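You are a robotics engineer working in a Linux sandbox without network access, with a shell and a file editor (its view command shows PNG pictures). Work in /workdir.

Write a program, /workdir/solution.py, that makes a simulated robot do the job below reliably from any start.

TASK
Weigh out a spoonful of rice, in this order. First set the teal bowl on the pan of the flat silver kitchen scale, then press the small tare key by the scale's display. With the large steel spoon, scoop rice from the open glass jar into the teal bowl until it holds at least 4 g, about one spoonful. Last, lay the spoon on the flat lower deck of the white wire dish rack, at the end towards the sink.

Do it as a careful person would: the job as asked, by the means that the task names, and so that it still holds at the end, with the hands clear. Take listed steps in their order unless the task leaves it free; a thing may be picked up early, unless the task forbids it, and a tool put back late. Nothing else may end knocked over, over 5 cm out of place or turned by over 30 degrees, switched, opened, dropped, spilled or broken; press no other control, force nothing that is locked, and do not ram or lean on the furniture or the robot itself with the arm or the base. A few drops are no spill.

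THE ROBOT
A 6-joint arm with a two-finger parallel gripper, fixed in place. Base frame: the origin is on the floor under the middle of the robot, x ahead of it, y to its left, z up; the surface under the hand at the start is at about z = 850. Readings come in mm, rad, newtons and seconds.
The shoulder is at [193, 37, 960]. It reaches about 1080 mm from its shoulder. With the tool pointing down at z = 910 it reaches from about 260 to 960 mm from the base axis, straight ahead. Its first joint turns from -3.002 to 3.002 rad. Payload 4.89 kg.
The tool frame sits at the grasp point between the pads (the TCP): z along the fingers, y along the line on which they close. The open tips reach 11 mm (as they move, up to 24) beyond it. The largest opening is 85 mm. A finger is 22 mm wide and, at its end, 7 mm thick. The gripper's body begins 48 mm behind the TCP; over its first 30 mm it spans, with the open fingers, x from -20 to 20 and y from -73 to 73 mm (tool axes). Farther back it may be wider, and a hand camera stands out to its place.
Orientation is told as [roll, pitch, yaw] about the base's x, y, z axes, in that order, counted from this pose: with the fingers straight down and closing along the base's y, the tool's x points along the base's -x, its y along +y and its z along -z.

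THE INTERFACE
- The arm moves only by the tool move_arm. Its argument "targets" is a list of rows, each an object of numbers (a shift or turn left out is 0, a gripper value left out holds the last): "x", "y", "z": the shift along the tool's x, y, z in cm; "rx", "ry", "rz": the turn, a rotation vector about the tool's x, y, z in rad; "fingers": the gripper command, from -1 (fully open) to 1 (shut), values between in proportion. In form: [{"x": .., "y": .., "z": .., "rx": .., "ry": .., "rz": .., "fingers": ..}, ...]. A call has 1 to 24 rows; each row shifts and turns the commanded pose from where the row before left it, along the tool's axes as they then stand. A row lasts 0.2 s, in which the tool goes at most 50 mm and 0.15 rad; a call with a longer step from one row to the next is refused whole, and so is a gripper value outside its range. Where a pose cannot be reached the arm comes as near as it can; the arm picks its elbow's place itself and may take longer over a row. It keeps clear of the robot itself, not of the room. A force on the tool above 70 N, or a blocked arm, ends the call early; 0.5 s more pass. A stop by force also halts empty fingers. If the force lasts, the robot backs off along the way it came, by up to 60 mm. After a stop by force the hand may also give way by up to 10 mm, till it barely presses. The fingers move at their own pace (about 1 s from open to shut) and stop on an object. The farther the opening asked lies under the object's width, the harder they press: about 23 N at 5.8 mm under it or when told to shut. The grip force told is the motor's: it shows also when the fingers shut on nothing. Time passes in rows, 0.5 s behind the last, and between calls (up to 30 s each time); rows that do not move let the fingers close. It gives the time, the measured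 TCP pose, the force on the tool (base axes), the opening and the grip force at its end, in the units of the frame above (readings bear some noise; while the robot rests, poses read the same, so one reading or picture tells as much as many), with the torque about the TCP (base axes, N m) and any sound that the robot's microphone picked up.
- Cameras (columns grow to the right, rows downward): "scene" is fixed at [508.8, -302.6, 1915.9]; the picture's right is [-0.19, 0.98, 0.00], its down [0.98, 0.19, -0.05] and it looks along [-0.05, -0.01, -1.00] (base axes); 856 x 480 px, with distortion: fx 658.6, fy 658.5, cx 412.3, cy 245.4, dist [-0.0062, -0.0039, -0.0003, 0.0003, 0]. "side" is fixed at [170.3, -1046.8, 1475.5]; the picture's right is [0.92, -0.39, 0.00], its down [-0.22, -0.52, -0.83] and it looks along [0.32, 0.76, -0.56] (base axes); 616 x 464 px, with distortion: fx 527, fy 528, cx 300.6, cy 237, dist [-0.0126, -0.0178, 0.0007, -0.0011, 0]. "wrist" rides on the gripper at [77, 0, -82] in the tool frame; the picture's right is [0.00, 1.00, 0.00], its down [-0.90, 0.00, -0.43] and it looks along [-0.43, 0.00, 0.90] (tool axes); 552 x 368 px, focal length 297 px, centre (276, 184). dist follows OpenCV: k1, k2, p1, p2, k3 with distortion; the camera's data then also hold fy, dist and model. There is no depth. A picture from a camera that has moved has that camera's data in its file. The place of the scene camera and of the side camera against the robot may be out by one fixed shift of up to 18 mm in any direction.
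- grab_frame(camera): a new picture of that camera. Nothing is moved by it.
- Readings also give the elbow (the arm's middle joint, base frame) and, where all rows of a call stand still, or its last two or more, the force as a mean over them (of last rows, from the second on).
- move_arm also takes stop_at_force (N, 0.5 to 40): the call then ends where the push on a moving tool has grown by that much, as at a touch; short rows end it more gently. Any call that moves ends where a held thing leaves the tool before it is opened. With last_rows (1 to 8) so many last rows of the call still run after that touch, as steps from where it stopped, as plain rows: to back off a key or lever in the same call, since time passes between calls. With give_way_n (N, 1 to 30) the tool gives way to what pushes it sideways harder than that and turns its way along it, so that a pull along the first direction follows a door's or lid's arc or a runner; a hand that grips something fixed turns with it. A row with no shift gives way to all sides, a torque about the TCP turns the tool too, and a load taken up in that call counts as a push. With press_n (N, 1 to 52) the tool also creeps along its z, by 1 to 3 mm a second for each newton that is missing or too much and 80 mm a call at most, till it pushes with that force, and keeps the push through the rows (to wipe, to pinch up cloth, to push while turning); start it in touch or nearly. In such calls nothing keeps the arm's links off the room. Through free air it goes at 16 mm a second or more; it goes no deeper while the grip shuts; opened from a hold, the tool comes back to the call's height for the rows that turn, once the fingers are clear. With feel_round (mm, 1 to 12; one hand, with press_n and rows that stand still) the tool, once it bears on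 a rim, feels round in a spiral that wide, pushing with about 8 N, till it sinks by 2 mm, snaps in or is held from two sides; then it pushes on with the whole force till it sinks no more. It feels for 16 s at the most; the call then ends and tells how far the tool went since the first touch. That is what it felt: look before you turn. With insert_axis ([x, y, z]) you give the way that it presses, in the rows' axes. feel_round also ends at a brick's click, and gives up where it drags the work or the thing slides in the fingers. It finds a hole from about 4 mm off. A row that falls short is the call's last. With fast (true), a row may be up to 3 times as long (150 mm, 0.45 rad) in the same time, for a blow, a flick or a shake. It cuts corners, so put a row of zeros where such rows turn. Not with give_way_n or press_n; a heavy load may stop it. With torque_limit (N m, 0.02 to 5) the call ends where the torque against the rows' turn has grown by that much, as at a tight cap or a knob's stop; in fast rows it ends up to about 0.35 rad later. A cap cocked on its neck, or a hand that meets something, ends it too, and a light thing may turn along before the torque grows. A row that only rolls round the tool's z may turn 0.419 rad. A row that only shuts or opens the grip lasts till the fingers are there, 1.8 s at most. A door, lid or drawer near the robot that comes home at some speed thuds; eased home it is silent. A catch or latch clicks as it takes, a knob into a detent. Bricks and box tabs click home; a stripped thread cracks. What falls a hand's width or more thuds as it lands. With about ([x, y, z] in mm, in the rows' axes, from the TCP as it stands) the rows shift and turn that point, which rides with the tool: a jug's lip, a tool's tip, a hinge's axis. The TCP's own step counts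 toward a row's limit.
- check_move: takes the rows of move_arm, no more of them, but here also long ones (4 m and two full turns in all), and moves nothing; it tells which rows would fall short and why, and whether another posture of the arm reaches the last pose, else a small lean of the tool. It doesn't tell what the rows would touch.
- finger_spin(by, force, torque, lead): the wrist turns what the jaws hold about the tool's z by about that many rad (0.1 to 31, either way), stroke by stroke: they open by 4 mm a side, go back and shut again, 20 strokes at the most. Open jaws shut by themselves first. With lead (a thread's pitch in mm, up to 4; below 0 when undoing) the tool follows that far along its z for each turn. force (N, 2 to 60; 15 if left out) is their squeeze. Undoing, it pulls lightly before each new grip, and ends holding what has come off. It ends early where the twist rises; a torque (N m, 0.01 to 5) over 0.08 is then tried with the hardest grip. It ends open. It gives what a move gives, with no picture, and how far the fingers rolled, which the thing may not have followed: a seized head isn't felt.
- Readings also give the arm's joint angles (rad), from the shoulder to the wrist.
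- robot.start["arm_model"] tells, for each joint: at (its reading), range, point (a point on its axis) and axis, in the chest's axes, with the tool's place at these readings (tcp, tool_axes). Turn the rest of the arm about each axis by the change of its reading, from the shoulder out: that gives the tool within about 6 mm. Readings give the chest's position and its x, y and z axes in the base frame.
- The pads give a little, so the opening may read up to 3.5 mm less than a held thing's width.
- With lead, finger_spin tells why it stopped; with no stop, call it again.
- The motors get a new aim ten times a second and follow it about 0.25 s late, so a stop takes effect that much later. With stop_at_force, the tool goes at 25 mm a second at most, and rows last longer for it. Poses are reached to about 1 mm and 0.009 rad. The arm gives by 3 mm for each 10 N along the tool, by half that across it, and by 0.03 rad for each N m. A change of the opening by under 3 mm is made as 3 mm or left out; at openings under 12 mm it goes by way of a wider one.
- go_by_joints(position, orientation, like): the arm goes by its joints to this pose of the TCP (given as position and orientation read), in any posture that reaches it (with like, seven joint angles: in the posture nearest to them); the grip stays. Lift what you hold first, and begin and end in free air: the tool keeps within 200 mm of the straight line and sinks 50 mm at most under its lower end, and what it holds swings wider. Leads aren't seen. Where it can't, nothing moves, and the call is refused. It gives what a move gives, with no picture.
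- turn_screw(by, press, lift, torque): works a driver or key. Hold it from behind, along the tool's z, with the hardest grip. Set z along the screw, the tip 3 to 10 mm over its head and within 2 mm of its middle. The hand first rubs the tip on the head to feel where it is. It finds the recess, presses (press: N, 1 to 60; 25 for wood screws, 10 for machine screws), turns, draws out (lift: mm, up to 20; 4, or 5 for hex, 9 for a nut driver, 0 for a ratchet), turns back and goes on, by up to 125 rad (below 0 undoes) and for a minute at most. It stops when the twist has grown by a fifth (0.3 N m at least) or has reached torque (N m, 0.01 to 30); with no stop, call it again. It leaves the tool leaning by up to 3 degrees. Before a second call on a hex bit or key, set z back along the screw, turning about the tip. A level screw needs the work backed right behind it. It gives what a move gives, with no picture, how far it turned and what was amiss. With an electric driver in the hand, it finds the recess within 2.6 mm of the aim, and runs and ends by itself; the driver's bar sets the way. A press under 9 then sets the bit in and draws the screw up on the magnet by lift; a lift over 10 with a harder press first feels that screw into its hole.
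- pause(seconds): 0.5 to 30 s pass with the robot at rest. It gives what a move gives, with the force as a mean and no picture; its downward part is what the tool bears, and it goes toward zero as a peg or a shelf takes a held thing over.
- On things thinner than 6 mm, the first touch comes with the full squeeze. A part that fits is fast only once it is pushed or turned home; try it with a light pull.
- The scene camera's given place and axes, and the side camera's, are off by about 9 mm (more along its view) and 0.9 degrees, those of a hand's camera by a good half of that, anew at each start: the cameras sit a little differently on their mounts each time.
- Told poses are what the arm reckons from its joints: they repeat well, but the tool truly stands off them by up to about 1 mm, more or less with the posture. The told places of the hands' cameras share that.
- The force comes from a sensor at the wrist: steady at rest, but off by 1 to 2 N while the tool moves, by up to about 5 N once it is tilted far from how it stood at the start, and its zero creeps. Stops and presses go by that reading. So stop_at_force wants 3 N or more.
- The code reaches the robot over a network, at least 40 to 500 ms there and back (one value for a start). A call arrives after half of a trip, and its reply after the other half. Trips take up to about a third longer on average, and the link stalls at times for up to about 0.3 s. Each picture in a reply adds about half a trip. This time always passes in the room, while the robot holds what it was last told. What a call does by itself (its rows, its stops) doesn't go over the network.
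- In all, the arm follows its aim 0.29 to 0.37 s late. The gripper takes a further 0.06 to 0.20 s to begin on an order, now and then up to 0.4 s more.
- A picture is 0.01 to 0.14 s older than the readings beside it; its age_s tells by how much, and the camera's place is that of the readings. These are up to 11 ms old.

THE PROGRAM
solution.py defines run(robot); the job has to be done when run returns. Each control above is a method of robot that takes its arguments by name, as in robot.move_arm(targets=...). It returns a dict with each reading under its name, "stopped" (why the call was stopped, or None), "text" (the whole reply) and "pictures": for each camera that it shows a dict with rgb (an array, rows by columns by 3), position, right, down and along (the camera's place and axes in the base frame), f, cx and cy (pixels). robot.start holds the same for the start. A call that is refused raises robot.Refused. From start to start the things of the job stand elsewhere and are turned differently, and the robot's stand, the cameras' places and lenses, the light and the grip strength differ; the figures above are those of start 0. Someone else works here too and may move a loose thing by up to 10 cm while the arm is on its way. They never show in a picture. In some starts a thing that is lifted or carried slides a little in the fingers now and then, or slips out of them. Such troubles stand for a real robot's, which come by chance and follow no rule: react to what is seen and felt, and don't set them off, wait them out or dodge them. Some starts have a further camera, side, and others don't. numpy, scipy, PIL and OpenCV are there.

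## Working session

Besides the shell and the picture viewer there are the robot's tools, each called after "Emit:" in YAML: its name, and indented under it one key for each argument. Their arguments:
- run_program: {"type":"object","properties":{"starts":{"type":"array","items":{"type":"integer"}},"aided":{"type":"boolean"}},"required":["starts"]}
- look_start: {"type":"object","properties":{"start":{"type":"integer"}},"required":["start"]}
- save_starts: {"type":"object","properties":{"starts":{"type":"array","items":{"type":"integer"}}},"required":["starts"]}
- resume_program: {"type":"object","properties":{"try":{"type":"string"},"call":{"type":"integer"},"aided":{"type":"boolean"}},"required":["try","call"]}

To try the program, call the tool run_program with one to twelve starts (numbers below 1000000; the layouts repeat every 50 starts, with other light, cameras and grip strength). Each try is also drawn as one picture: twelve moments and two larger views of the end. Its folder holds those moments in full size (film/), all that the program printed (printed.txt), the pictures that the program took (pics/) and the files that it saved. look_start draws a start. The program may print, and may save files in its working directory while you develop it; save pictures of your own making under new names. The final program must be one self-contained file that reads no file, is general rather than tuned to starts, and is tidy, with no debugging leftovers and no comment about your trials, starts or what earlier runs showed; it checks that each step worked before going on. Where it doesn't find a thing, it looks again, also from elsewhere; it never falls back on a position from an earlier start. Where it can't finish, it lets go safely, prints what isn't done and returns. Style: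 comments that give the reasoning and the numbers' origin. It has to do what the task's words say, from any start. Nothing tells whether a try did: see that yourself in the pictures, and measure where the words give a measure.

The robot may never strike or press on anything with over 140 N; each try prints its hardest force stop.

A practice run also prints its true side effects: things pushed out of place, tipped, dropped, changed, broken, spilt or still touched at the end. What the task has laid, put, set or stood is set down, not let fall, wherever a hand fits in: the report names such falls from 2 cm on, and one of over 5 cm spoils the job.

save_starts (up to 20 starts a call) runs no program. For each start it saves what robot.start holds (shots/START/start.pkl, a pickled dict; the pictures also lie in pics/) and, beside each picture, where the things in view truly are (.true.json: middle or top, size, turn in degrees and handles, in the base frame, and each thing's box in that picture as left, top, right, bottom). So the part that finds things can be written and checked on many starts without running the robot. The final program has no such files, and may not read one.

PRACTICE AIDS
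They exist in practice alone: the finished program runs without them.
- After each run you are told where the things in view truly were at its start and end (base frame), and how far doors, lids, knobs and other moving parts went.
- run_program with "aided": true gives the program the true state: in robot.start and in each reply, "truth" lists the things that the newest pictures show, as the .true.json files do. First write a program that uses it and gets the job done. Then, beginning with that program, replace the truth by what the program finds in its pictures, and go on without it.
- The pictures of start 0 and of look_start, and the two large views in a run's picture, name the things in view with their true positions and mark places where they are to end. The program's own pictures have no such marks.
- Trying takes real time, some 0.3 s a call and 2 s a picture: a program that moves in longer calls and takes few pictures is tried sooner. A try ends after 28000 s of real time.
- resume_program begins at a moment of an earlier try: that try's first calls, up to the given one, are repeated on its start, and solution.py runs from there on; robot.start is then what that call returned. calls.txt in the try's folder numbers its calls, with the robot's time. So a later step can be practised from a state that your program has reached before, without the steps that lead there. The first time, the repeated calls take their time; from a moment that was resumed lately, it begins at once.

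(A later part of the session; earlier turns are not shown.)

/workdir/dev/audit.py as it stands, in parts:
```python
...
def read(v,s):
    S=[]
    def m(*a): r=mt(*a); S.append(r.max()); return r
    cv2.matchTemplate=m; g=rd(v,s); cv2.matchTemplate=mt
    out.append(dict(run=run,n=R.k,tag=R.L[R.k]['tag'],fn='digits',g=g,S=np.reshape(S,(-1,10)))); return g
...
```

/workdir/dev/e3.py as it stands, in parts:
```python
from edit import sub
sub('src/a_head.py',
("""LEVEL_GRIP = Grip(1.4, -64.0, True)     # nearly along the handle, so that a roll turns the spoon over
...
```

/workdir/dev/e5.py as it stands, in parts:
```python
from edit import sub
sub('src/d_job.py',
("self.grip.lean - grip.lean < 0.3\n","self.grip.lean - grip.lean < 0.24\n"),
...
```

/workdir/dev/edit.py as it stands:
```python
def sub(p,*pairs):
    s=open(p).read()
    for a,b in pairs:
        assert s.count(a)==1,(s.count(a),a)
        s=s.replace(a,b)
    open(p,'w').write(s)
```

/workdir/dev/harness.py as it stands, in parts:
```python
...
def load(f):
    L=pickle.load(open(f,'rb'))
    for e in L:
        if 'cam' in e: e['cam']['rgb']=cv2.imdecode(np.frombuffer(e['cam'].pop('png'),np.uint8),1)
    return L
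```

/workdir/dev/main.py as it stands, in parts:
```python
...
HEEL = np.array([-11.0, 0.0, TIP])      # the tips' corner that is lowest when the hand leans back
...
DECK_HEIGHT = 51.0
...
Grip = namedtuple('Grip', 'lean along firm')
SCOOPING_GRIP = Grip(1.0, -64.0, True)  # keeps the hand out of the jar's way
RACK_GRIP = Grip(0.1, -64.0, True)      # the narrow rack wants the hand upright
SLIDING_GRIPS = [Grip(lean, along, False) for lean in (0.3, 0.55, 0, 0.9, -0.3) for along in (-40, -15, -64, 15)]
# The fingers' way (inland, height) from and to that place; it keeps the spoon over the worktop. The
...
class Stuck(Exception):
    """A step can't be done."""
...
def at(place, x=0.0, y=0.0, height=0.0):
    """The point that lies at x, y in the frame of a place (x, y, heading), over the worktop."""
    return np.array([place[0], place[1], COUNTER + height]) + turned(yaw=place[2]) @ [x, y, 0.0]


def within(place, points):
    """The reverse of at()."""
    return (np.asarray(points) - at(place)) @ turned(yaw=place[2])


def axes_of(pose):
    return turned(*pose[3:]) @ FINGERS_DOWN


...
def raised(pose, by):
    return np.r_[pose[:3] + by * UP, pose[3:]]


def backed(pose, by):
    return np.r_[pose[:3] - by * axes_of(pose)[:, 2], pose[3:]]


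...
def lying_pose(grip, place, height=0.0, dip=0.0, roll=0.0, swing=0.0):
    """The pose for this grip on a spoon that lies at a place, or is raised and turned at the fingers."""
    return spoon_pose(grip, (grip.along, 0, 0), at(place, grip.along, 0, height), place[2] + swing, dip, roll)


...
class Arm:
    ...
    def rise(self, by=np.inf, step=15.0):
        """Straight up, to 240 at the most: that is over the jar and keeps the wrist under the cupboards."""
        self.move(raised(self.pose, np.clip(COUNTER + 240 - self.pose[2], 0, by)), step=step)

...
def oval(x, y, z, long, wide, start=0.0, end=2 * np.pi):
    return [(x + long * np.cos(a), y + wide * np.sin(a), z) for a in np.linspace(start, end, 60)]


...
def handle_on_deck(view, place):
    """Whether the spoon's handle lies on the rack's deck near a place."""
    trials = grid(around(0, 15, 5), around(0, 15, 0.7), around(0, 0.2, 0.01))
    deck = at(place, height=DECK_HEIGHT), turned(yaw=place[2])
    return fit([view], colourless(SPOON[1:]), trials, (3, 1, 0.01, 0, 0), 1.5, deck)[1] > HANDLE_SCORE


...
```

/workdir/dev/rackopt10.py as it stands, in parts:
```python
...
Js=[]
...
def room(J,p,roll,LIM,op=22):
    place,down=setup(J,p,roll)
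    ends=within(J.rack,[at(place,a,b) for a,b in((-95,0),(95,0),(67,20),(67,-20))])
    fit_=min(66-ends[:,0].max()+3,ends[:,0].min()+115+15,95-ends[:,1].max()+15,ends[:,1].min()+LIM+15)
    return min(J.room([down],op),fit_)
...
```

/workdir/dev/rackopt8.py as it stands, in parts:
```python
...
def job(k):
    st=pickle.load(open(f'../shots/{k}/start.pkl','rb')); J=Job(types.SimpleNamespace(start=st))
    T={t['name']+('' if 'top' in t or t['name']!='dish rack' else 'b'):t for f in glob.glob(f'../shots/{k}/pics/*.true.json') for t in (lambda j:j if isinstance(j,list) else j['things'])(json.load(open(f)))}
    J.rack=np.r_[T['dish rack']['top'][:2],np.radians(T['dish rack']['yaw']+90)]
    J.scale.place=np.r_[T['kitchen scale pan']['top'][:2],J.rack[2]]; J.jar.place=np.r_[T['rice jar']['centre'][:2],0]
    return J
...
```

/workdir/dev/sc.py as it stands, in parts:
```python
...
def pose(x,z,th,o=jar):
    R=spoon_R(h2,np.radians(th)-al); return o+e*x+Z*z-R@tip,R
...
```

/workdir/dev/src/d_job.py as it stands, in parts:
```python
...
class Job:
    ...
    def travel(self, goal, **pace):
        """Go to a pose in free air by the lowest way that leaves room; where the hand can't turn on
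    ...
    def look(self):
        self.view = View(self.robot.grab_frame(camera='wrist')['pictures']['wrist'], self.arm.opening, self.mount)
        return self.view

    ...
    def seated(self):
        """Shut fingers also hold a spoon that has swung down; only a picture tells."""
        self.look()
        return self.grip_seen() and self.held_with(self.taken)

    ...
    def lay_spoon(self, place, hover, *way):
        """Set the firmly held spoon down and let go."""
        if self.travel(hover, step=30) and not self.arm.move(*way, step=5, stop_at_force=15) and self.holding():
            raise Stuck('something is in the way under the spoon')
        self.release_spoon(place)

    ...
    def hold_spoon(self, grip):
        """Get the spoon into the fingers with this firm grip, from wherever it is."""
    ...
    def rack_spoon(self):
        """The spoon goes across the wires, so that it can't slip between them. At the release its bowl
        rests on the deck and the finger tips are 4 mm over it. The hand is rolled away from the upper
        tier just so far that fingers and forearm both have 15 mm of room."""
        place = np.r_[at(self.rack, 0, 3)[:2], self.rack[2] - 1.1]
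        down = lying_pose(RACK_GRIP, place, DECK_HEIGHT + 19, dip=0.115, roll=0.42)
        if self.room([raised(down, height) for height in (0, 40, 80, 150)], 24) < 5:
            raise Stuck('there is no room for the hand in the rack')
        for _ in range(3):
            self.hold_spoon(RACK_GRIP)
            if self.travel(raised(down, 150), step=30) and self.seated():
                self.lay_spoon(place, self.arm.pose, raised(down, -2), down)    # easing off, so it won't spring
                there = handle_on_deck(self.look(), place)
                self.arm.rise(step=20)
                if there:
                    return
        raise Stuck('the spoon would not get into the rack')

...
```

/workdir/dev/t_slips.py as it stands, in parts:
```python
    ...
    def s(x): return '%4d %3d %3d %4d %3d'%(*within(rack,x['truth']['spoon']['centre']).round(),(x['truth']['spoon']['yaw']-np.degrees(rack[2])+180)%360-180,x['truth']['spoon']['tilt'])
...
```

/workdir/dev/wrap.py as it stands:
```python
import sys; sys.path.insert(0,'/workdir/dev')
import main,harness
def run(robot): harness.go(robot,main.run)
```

```bash
cd /workdir/dev; cat > t1.py <<'E'
from rackopt10 import *
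import copy
W2=copy.deepcopy(Js[0]); W2.arm.shoulder=at(W2.rack,-785,-50,110)
W3=copy.deepcopy(Js[0]); W3.arm.shoulder=at(W2.rack,-885,-50,110)
def rm(J,p,dip,roll,op=20):
    x,y,h,lean=p; g=Grip(lean,-64.,True); place=np.r_[at(J.rack,x,y)[:2],J.rack[2]+h]
    down=lying_pose(g,place,DECK_HEIGHT+0.5+130*dip,dip=dip,roll=roll)
    e=within(J.rack,[at(place,*q[:2]) for q in oval(67.2,0,0,28.2,20.1)])
    return J.room([raised(down,z) for z in (0,20,40)],op),np.hypot(np.maximum(66-e[:,0],0),np.maximum(-70-e[:,1],0)).min(),e[:,1].min()+99
S=np.array([20,20,.2,.1])
if __name__=='__main__':
 for extra in (3,20,40):
  for dip in (0.13,0.17):
   for roll in (0,0.06):
    r=min((minimize(lambda q:-min(min(np.add(rm(J,q*S,dip,roll),(0,3,extra))) for J in (W2,W3)),p/S,method='Nelder-Mead',options=dict(maxfev=300,initial_simplex=p/S+.5*np.eye(5,4))) for p in ([-12,-14,-.77,.35],[5,-30,-.7,.5])),key=lambda r:r.fun)
    print(extra,dip,roll,'%.1f'%-r.fun,(r.x*S).round(2).tolist(),[np.round(rm(J,r.x*S,dip,roll)).tolist() for J in (W2,W3,Js[10])],flush=True)
E
python3 t1.py; python3 -c "
import json,glob
for f in glob.glob('../shots/30/pics/*scene*.true.json'):
    j=json.load(open(f)); j=j if isinstance(j,list) else j['things']
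    for t in j:
        if 'cup' in t['name'] or 'rack' in t['name'] or 'goal' in t['name']: print(t)
"
```

```text
3 0.13 0 10.0 [-13.09, -16.62, -0.78, 0.35] [[10.0, 7.0, 10.0], [10.0, 7.0, 10.0], [10.0, 7.0, 10.0]]
3 0.13 0.06 10.1 [-9.89, -17.32, -0.83, 0.36] [[10.0, 7.0, 7.0], [10.0, 7.0, 7.0], [10.0, 7.0, 7.0]]
3 0.17 0 11.1 [-12.45, -17.63, -0.81, 0.39] [[11.0, 8.0, 8.0], [11.0, 8.0, 8.0], [11.0, 8.0, 8.0]]
3 0.17 0.06 11.1 [-9.71, -14.96, -0.86, 0.39] [[11.0, 8.0, 8.0], [11.0, 8.0, 8.0], [11.0, 8.0, 8.0]]
20 0.13 0 10.0 [-13.09, -16.62, -0.78, 0.35] [[10.0, 7.0, 10.0], [10.0, 7.0, 10.0], [10.0, 7.0, 10.0]]
20 0.13 0.06 10.9 [-7.74, -30.45, -0.89, 0.42] [[11.0, 13.0, -9.0], [11.0, 13.0, -9.0], [11.0, 13.0, -9.0]]
20 0.17 0 11.3 [-11.19, -20.13, -0.83, 0.42] [[11.0, 8.0, 5.0], [11.0, 8.0, 5.0], [11.0, 8.0, 5.0]]
20 0.17 0.06 11.3 [-9.02, -17.6, -0.86, 0.41] [[11.0, 8.0, 5.0], [11.0, 8.0, 5.0], [11.0, 8.0, 5.0]]
40 0.13 0 10.0 [-13.09, -16.62, -0.78, 0.35] [[10.0, 7.0, 10.0], [10.0, 7.0, 10.0], [10.0, 7.0, 10.0]]
40 0.13 0.06 15.2 [2.72, -45.95, -0.9, 0.54] [[15.0, 15.0, -25.0], [15.0, 15.0, -25.0], [15.0, 15.0, -25.0]]
40 0.17 0 11.3 [-11.19, -20.13, -0.83, 0.42] [[11.0, 8.0, 5.0], [11.0, 8.0, 5.0], [11.0, 8.0, 5.0]]
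40 0.17 0.06 11.3 [-9.02, -17.6, -0.86, 0.41] [[11.0, 8.0, 5.0], [11.0, 8.0, 5.0], [11.0, 8.0, 5.0]]
{'name': 'dish rack', 'top': [596.0, -603.0, 901.0], 'size': [170.0, 220.0], 'yaw': -135.0}
```

```bash
cd /workdir/dev; cat t_slips.py; python3 t_slips.py 2>&1 | tail -40 | cut -c1-200; grep -h "slipped" ../runs/03[4-8]_start*/printed.txt | sort | uniq -c; cat ../runs/038_start33/printed.txt ../runs/040_start33/printed.txt
```

```text
import sys,glob,pickle,numpy as np
from main import *
for f in sorted(sum((glob.glob('../runs/'+a) for a in sys.argv[2:]),[])):
    try: L=pickle.load(open(f+'/log.pkl','rb'))
    except Exception: continue
    T=next((e['truth'] for e in L[::-1] if 'dish rack' in e['truth']),None)
    if not T: continue
    rack=np.r_[T['dish rack']['top'][:2],np.radians(T['dish rack']['yaw']+90)]
    def s(x): return '%4d %3d %3d %4d %3d'%(*within(rack,x['truth']['spoon']['centre']).round(),(x['truth']['spoon']['yaw']-np.degrees(rack[2])+180)%360-180,x['truth']['spoon']['tilt'])
    for i,e in enumerate(L):
        if 'left the tool' in str(e.get('stopped')) and eval(sys.argv[1]):
            print(f[8:].replace('_start','.'),e['n'],e['tag'].replace('/travel/move','').replace('/<genexpr>','')[-14:],'%s/%d'%(e['stopped'].split()[3][:-1],e['rows']),'hand',within(rack,e['position']).round().astype(int),s(e),s(L[min(i+3,len(L)-1)]),sep='|')
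      1 The spoon slipped out with the hand 281 mm high.
      1 The spoon slipped out with the hand 29 mm high.
      1 The spoon slipped out with the hand 45 mm high.
The spoon slipped out with the hand 281 mm high.
Not done: scooping the rice, laying the spoon in the rack (the spoon is nowhere in sight).
STOP 73 fill_bowl/hold_spoon/take_spoon/move stopped in row 3: the held thing left the tool; the commanded pose is now the measured one
The scale shows 0 g.
The scale shows 3 g.
The scale shows 5 g.
Done.
calls 158 pics 44 t 347.2 real 1513
```

View /workdir/runs/038_start33/film.png

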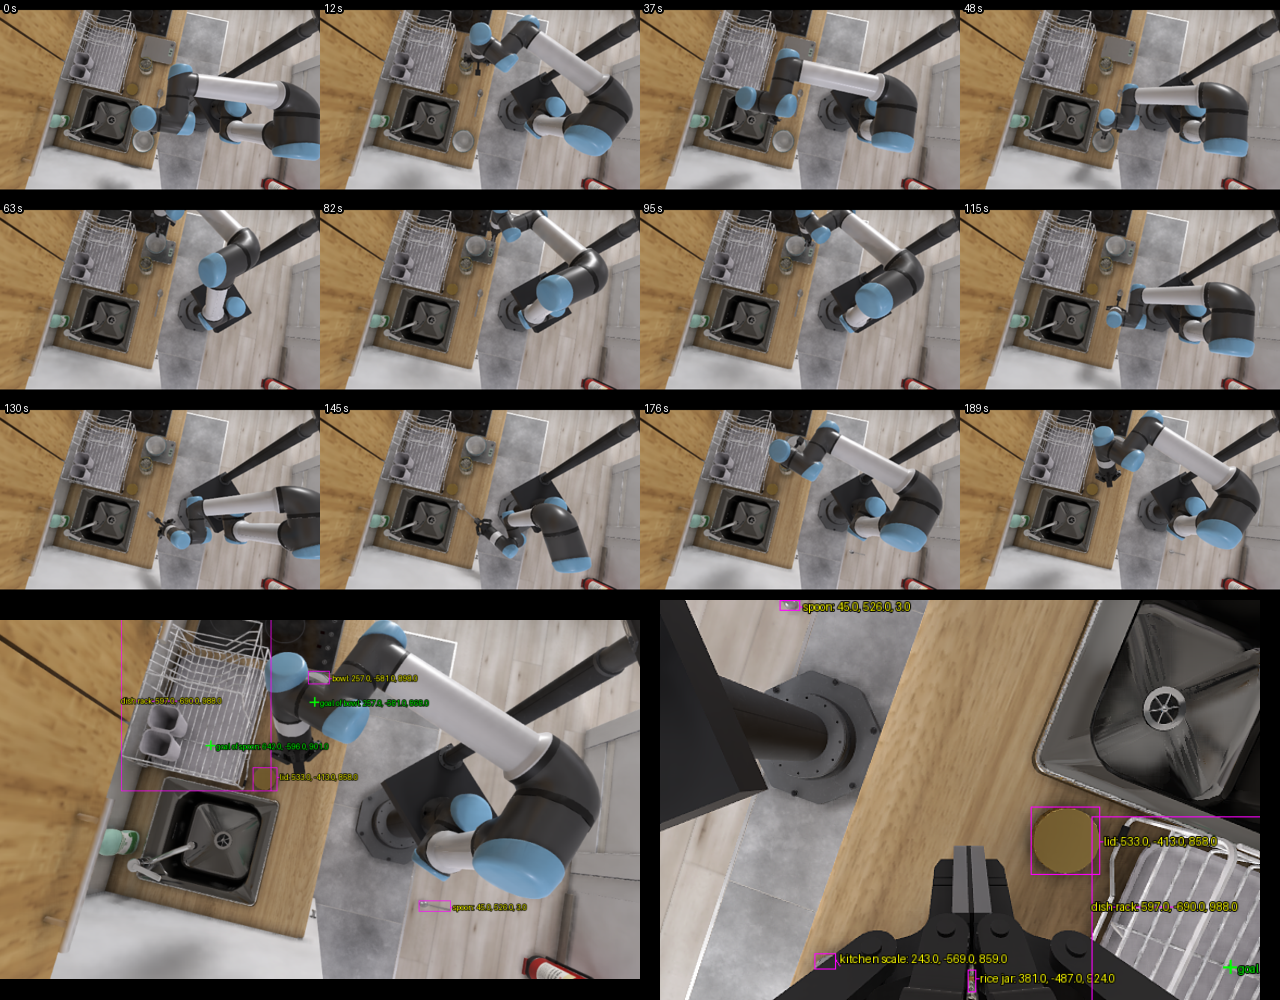

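```bash
cd /workdir/dev; python3 t_slips.py "e['position'][2]>850+100" '02[6-9]_*' '03*' '04*' 2>&1 | cut -c1-200; python3 t_slips.py "e['position'][2]<=850+100" '02[6-9]_*' '03*' | wc -l; ls -d ../runs/02[6-9]_*/log.pkl ../runs/03*/log.pkl | wc -l; ls ../runs | cut -c1-3 | uniq -c | tr '\n' ' '
```

```text
027.16|151|/scoop/come_by|5/18|hand|[-488  257  156]|-615 222 -779  115  80|-812 612 -847  115   0
027.60|155|/scoop/come_by|5/20|hand|[-492  268  176]|-436 259   2  -29 178|-436 259   2  -29 178
028.18|1|go/move|4/4|hand|[-473  265  162]|-441 243   5  -27  15|-440 244   3  -27   0
029.60|0||5/0|hand|[-492  268  176]|-436 259   2  -29 178|-436 259   2  -29 178
031.60|0||5/0|hand|[-492  268  176]|-436 259   2  -29 178|-436 259   2  -29 178
032.18|2|go/lift_spoon|7/8|hand|[-410  229  183]|-367 208   3  -30   0|-367 208   3  -30   0
044.30|392|oon/lift_spoon|7/8|hand|[-413  226  189]|-371 204   3  -29   0|-371 204   3  -29   0
044.30|938|oon/lift_spoon|7/8|hand|[-413  227  190]|-375 208   3  -28   0|-375 208   3  -28   0
14
48
      1 002       1 003       1 004       1 005       1 006       1 007       1 008       1 009       1 010       4 011       2 012       2 013       4 014       1 015       1 016       6 017       1 018       2 019       2 020       2 021       1 022       2 023      12 024       1 025       6 026      12 027       1 028       1 029       1 030       1 031       1 032       1 033      12 034       1 035      12 036      10 037      10 038       2 040       1 041       1 042       1 043       3 044       1 045       1 046       1 047       1 048       1 049       1 050       1 051       1 052       1 053       1 054       1 055 
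```

```bash
cd /workdir/dev; cat > t1.py <<'E'
import sys,glob,pickle,numpy as np,collections
from main import *
out=collections.defaultdict(list)
for f in sorted(sum((glob.glob('../runs/'+a) for a in ('02[4-9]_*','03*','04*')),[])):
    try: L=pickle.load(open(f+'/log.pkl','rb'))
    except Exception: continue
    for i,e in enumerate(L):
        if 'slide_spoon' in e['tag'] and 'slide_spoon' not in L[i-1]['tag'] and 'spoon' in L[i-2]['truth']:
            p=L[i-2]; s=p['truth']['spoon']; pose=np.r_[p['position'],p['orientation']]
            heel=pose[:3]+axes_of(pose)@HEEL; a=within(np.r_[s['centre'][:2],np.radians(s['yaw'])],heel)[0]
            out[(round(a/5)*5,round(pose[4],1))].append((round(p['opening']),'S' if e.get('stopped') else ''))
for k,v in sorted(out.items()): print(k,len(v),collections.Counter(v))
E
python3 t1.py; python3 t_slips.py "'slide' in e['tag']" '044*' | cut -c1-150
```

```text
(-40, np.float64(0.3)) 177 Counter({(12, ''): 145, (12, 'S'): 32})
(-15, np.float64(0.3)) 7 Counter({(12, ''): 6, (12, 'S'): 1})
044.19|46|ide_spoon/move|8/24|hand|[-354  207   30]|-383 174   3 -137   0|-383 174   3 -137   0
044.19|129|ide_spoon/move|5/14|hand|[-414  263   30]|-379 216   3  -61   0|-379 216   3  -61   0
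044.19|141|ide_spoon/move|8/13|hand|[-418  258   30]|-392 230   3  -51   0|-392 230   3  -51   0
044.19|260|ide_spoon/move|8/14|hand|[-417  259   29]|-384 234   3  -57   0|-384 234   3  -57   0
044.19|486|ide_spoon/move|14/14|hand|[-457  250   30]|-413 231   3  -24   0|-413 231   3  -24   0
044.19|583|ide_spoon/move|14/14|hand|[-456  249   30]|-406 229   3  -26   0|-406 229   3  -26   0
044.19|842|ide_spoon/move|14/14|hand|[-456  250   30]|-419 232   3  -24   0|-419 232   3  -24   0
044.19|974|ide_spoon/move|7/14|hand|[-416  261   30]|-386 221   3  -58   0|-386 221   3  -58   0
044.19|1093|ide_spoon/move|14/14|hand|[-458  249   30]|-423 232   3  -29   0|-423 232   3  -29   0
044.30|46|ide_spoon/move|9/18|hand|[-401  270   30]|-392 210   3  -82   0|-392 210   3  -82   0
044.30|91|ide_spoon/move|4/14|hand|[-413  264   30]|-380 219   3  -59   0|-380 219   3  -59   0
044.30|103|ide_spoon/move|12/12|hand|[-458  251   30]|-412 226   3  -20   0|-412 226   3  -20   0
044.30|474|ide_spoon/move|7/14|hand|[-417  261   30]|-383 237   3  -65   0|-383 237   3  -65   0
044.30|727|ide_spoon/move|11/14|hand|[-422  254   29]|-387 238   3  -50   0|-387 238   3  -50   0
044.30|739|ide_spoon/move|12/12|hand|[-458  251   30]|-418 234   3  -23   0|-418 234   3  -23   0
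044.30|911|ide_spoon/move|12/14|hand|[-425  252   30]|-393 233   3  -39   0|-393 233   3  -39   0
044.30|1018|ide_spoon/move|6/14|hand|[-416  262   30]|-381 226   3  -60   0|-381 226   3  -60   0
044.30|1030|ide_spoon/move|7/12|hand|[-421  257   30]|-395 231   3  -52   0|-395 231   3  -51   0
044.30|1078|ide_spoon/move|7/14|hand|[-417  261   29]|-383 230   3  -62   0|-383 230   3  -62   0
044.30|1268|ide_spoon/move|9/14|hand|[-420  258   30]|-387 236   3  -57   0|-387 236   3  -57   0
044.30|1341|ide_spoon/move|13/13|hand|[-457  251   30]|-417 235   3  -23   0|-417 235   3  -23   0
044.58|463|ide_spoon/move|8/14|hand|[-416  260   30]|-387 237   3  -58   0|-387 237   3  -58   0
044.58|475|ide_spoon/move|9/12|hand|[-421  256   30]|-386 240   3  -44   0|-386 240   3  -44   0
044.58|888|ide_spoon/move|6/14|hand|[-411  265   30]|-383 220   3  -60   0|-383 220   3  -60   0
044.58|900|ide_spoon/move|12/12|hand|[-454  252   29]|-408 226   3  -17   0|-408 226   3  -17   0
044.58|912|ide_spoon/move|12/12|hand|[-433  240   30]|-421 230   3  -27   0|-421 230   3  -27   0
044.58|981|ide_spoon/move|7/14|hand|[-415  262   30]|-387 229   3  -56   0|-387 229   3  -56   0
044.58|1126|ide_spoon/move|14/14|hand|[-455  251   30]|-475 227  -6   -6  19|-613 217 -847  -75   0
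```

```bash
cd /workdir/dev; python3 - <<'E'
from edit import sub
sub('src/a_head.py',
("RACK_GRIP = Grip(0.1, -64.0, True)      # the narrow rack wants the hand upright","RACK_GRIP = Grip(0.37, -64.0, True)     # the narrow rack wants the hand nearly upright"),
("for along in (-40, -15, -64, 15)]","for along in (-15, -40, -64, 15)]"))
s=open('src/d_job.py').read()
a=s.index('        """The spoon goes across the wires'); b=s.index("        raise Stuck('the spoon would not get into the rack')")
s=s[:a]+'''        """The spoon goes across the wires, so that it can't slip between them. It is let go with its
        bowl resting squarely on the deck, since a bowl that stands on its rim topples and may jump.
        This place leaves the hand 10 mm from the rack's rim, and the forearm as much from its upper tier."""
        place = np.r_[at(self.rack, -13, -17)[:2], self.rack[2] - 0.8]
        down = lying_pose(RACK_GRIP, place, DECK_HEIGHT + 19, dip=0.15)
        if self.room([way(down, by) for way in (backed, raised) for by in (0, 40, 80, 150)], 24) < 5:
            raise Stuck('there is no room for the hand in the rack')
        for _ in range(3):
            self.hold_spoon(RACK_GRIP)
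            if self.travel(backed(down, 150), step=30) and self.seated():
                self.lay_spoon(place, self.arm.pose, down)      # the slanting way passes the cups' rim
                there = handle_on_deck(self.look(), place)
                self.arm.rise(step=20)
                if there:
                    return
'''+s[b:]
open('src/d_job.py','w').write(s)
E
sh mk.sh; cp main.py ../solution.py; cat > t1.py <<'E'
from rackopt10 import *
for J in Js[:4]+Js[-2:]:
    place = np.r_[at(J.rack, -13, -17)[:2], J.rack[2] - 0.8]
    down = lying_pose(RACK_GRIP, place, DECK_HEIGHT + 19, dip=0.15)
    J.held=J.spoon; J.grip=RACK_GRIP
    print([[round(J.room([way(down,by)],24)) for by in (0,10,20,40,80,150)] for way in (backed,raised)],[round(J.room([backed(down,by)],12,load=True)) for by in (0,40,80,100,120,150)],round(J.room([backed(down,150)],12,load=True,droop=.15)))
E
python3 t1.py; python3 fake.py "[0,1]" "range(3)" 2>&1 | tail -8; cat wrap_rack.py
```

```text
[[10, 9, 12, 20, 35, 67], [10, 11, 15, 25, 46, 85]] [8, 14, 20, 23, 28, 33] 33
[[10, 9, 12, 20, 35, 67], [10, 11, 15, 25, 46, 85]] [8, 14, 20, 23, 28, 33] 33
[[10, 9, 12, 20, 35, 67], [10, 11, 15, 25, 46, 85]] [8, 14, 20, 23, 28, 33] 33
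[[10, 9, 12, 20, 35, 67], [10, 11, 15, 25, 46, 85]] [8, 14, 20, 23, 28, 33] 33
[[10, 9, 12, 20, 35, 67], [10, 11, 15, 25, 46, 85]] [8, 14, 20, 23, 28, 33] 33
[[10, 9, 12, 20, 35, 67], [10, 11, 15, 25, 46, 85]] [8, 14, 20, 23, 28, 33] 33
0 0 None Done. 544 (-3, 'trial/run/tare/touch') {'miss scale': 1, 'miss spoon': 1, 'miss jar': 1, 'take': 7, 'fd': 5}
1 0 None Done. 379 (-3, 'trial/run/tare/touch') {'miss scale': 1, 'miss spoon': 1, 'take': 4}
2 0 None Done. 445 (-3, 'trial/run/tare/touch') {'miss scale': 2, 'miss spoon': 1, 'take': 5, 'fd': 3}
0 1 (np.str_('spoon'), array([-97., 350.])) Done. 401 (-3, 'trial/run/tare/touch') {'miss scale': 1, 'miss spoon': 1, 'take': 4, 'fd': 2}
1 1 (np.str_('jar'), array([-36., 182.])) Done. 340 (-3, 'trial/run/tare/touch') {'miss scale': 1, 'miss spoon': 1, 'take': 3}
2 1 (np.str_('teal bowl'), array([-17., 544.])) Done. 445 (-3, 'trial/run/tare/touch') {'miss scale': 2, 'miss spoon': 1, 'take': 5, 'fd': 3}
import sys; sys.path.insert(0,'/workdir/dev')
import main,harness
def run(robot):
    for n in ('set_bowl','tare','fill_bowl'): setattr(main.Job,n,lambda s:None)
    main.Job.tare=lambda s:s.search(s.bowl)
    harness.go(robot,main.run)
```

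```bash
cd /workdir/dev; python3 -c "
from rackopt10 import *
print(sorted((round(within(job(k).rack,job(k).arm.shoulder)[1]),k) for k in range(20)))"; cp wrap.py ../solution.py
```

```text
[(-45, 12), (-39, 7), (-39, 14), (-33, 5), (-26, 10), (-24, 4), (-11, 3), (0, 2), (0, 15), (1, 1), (5, 17), (12, 6), (15, 18), (22, 11), (23, 16), (26, 13), (35, 0), (38, 19), (49, 8), (52, 9)]
```

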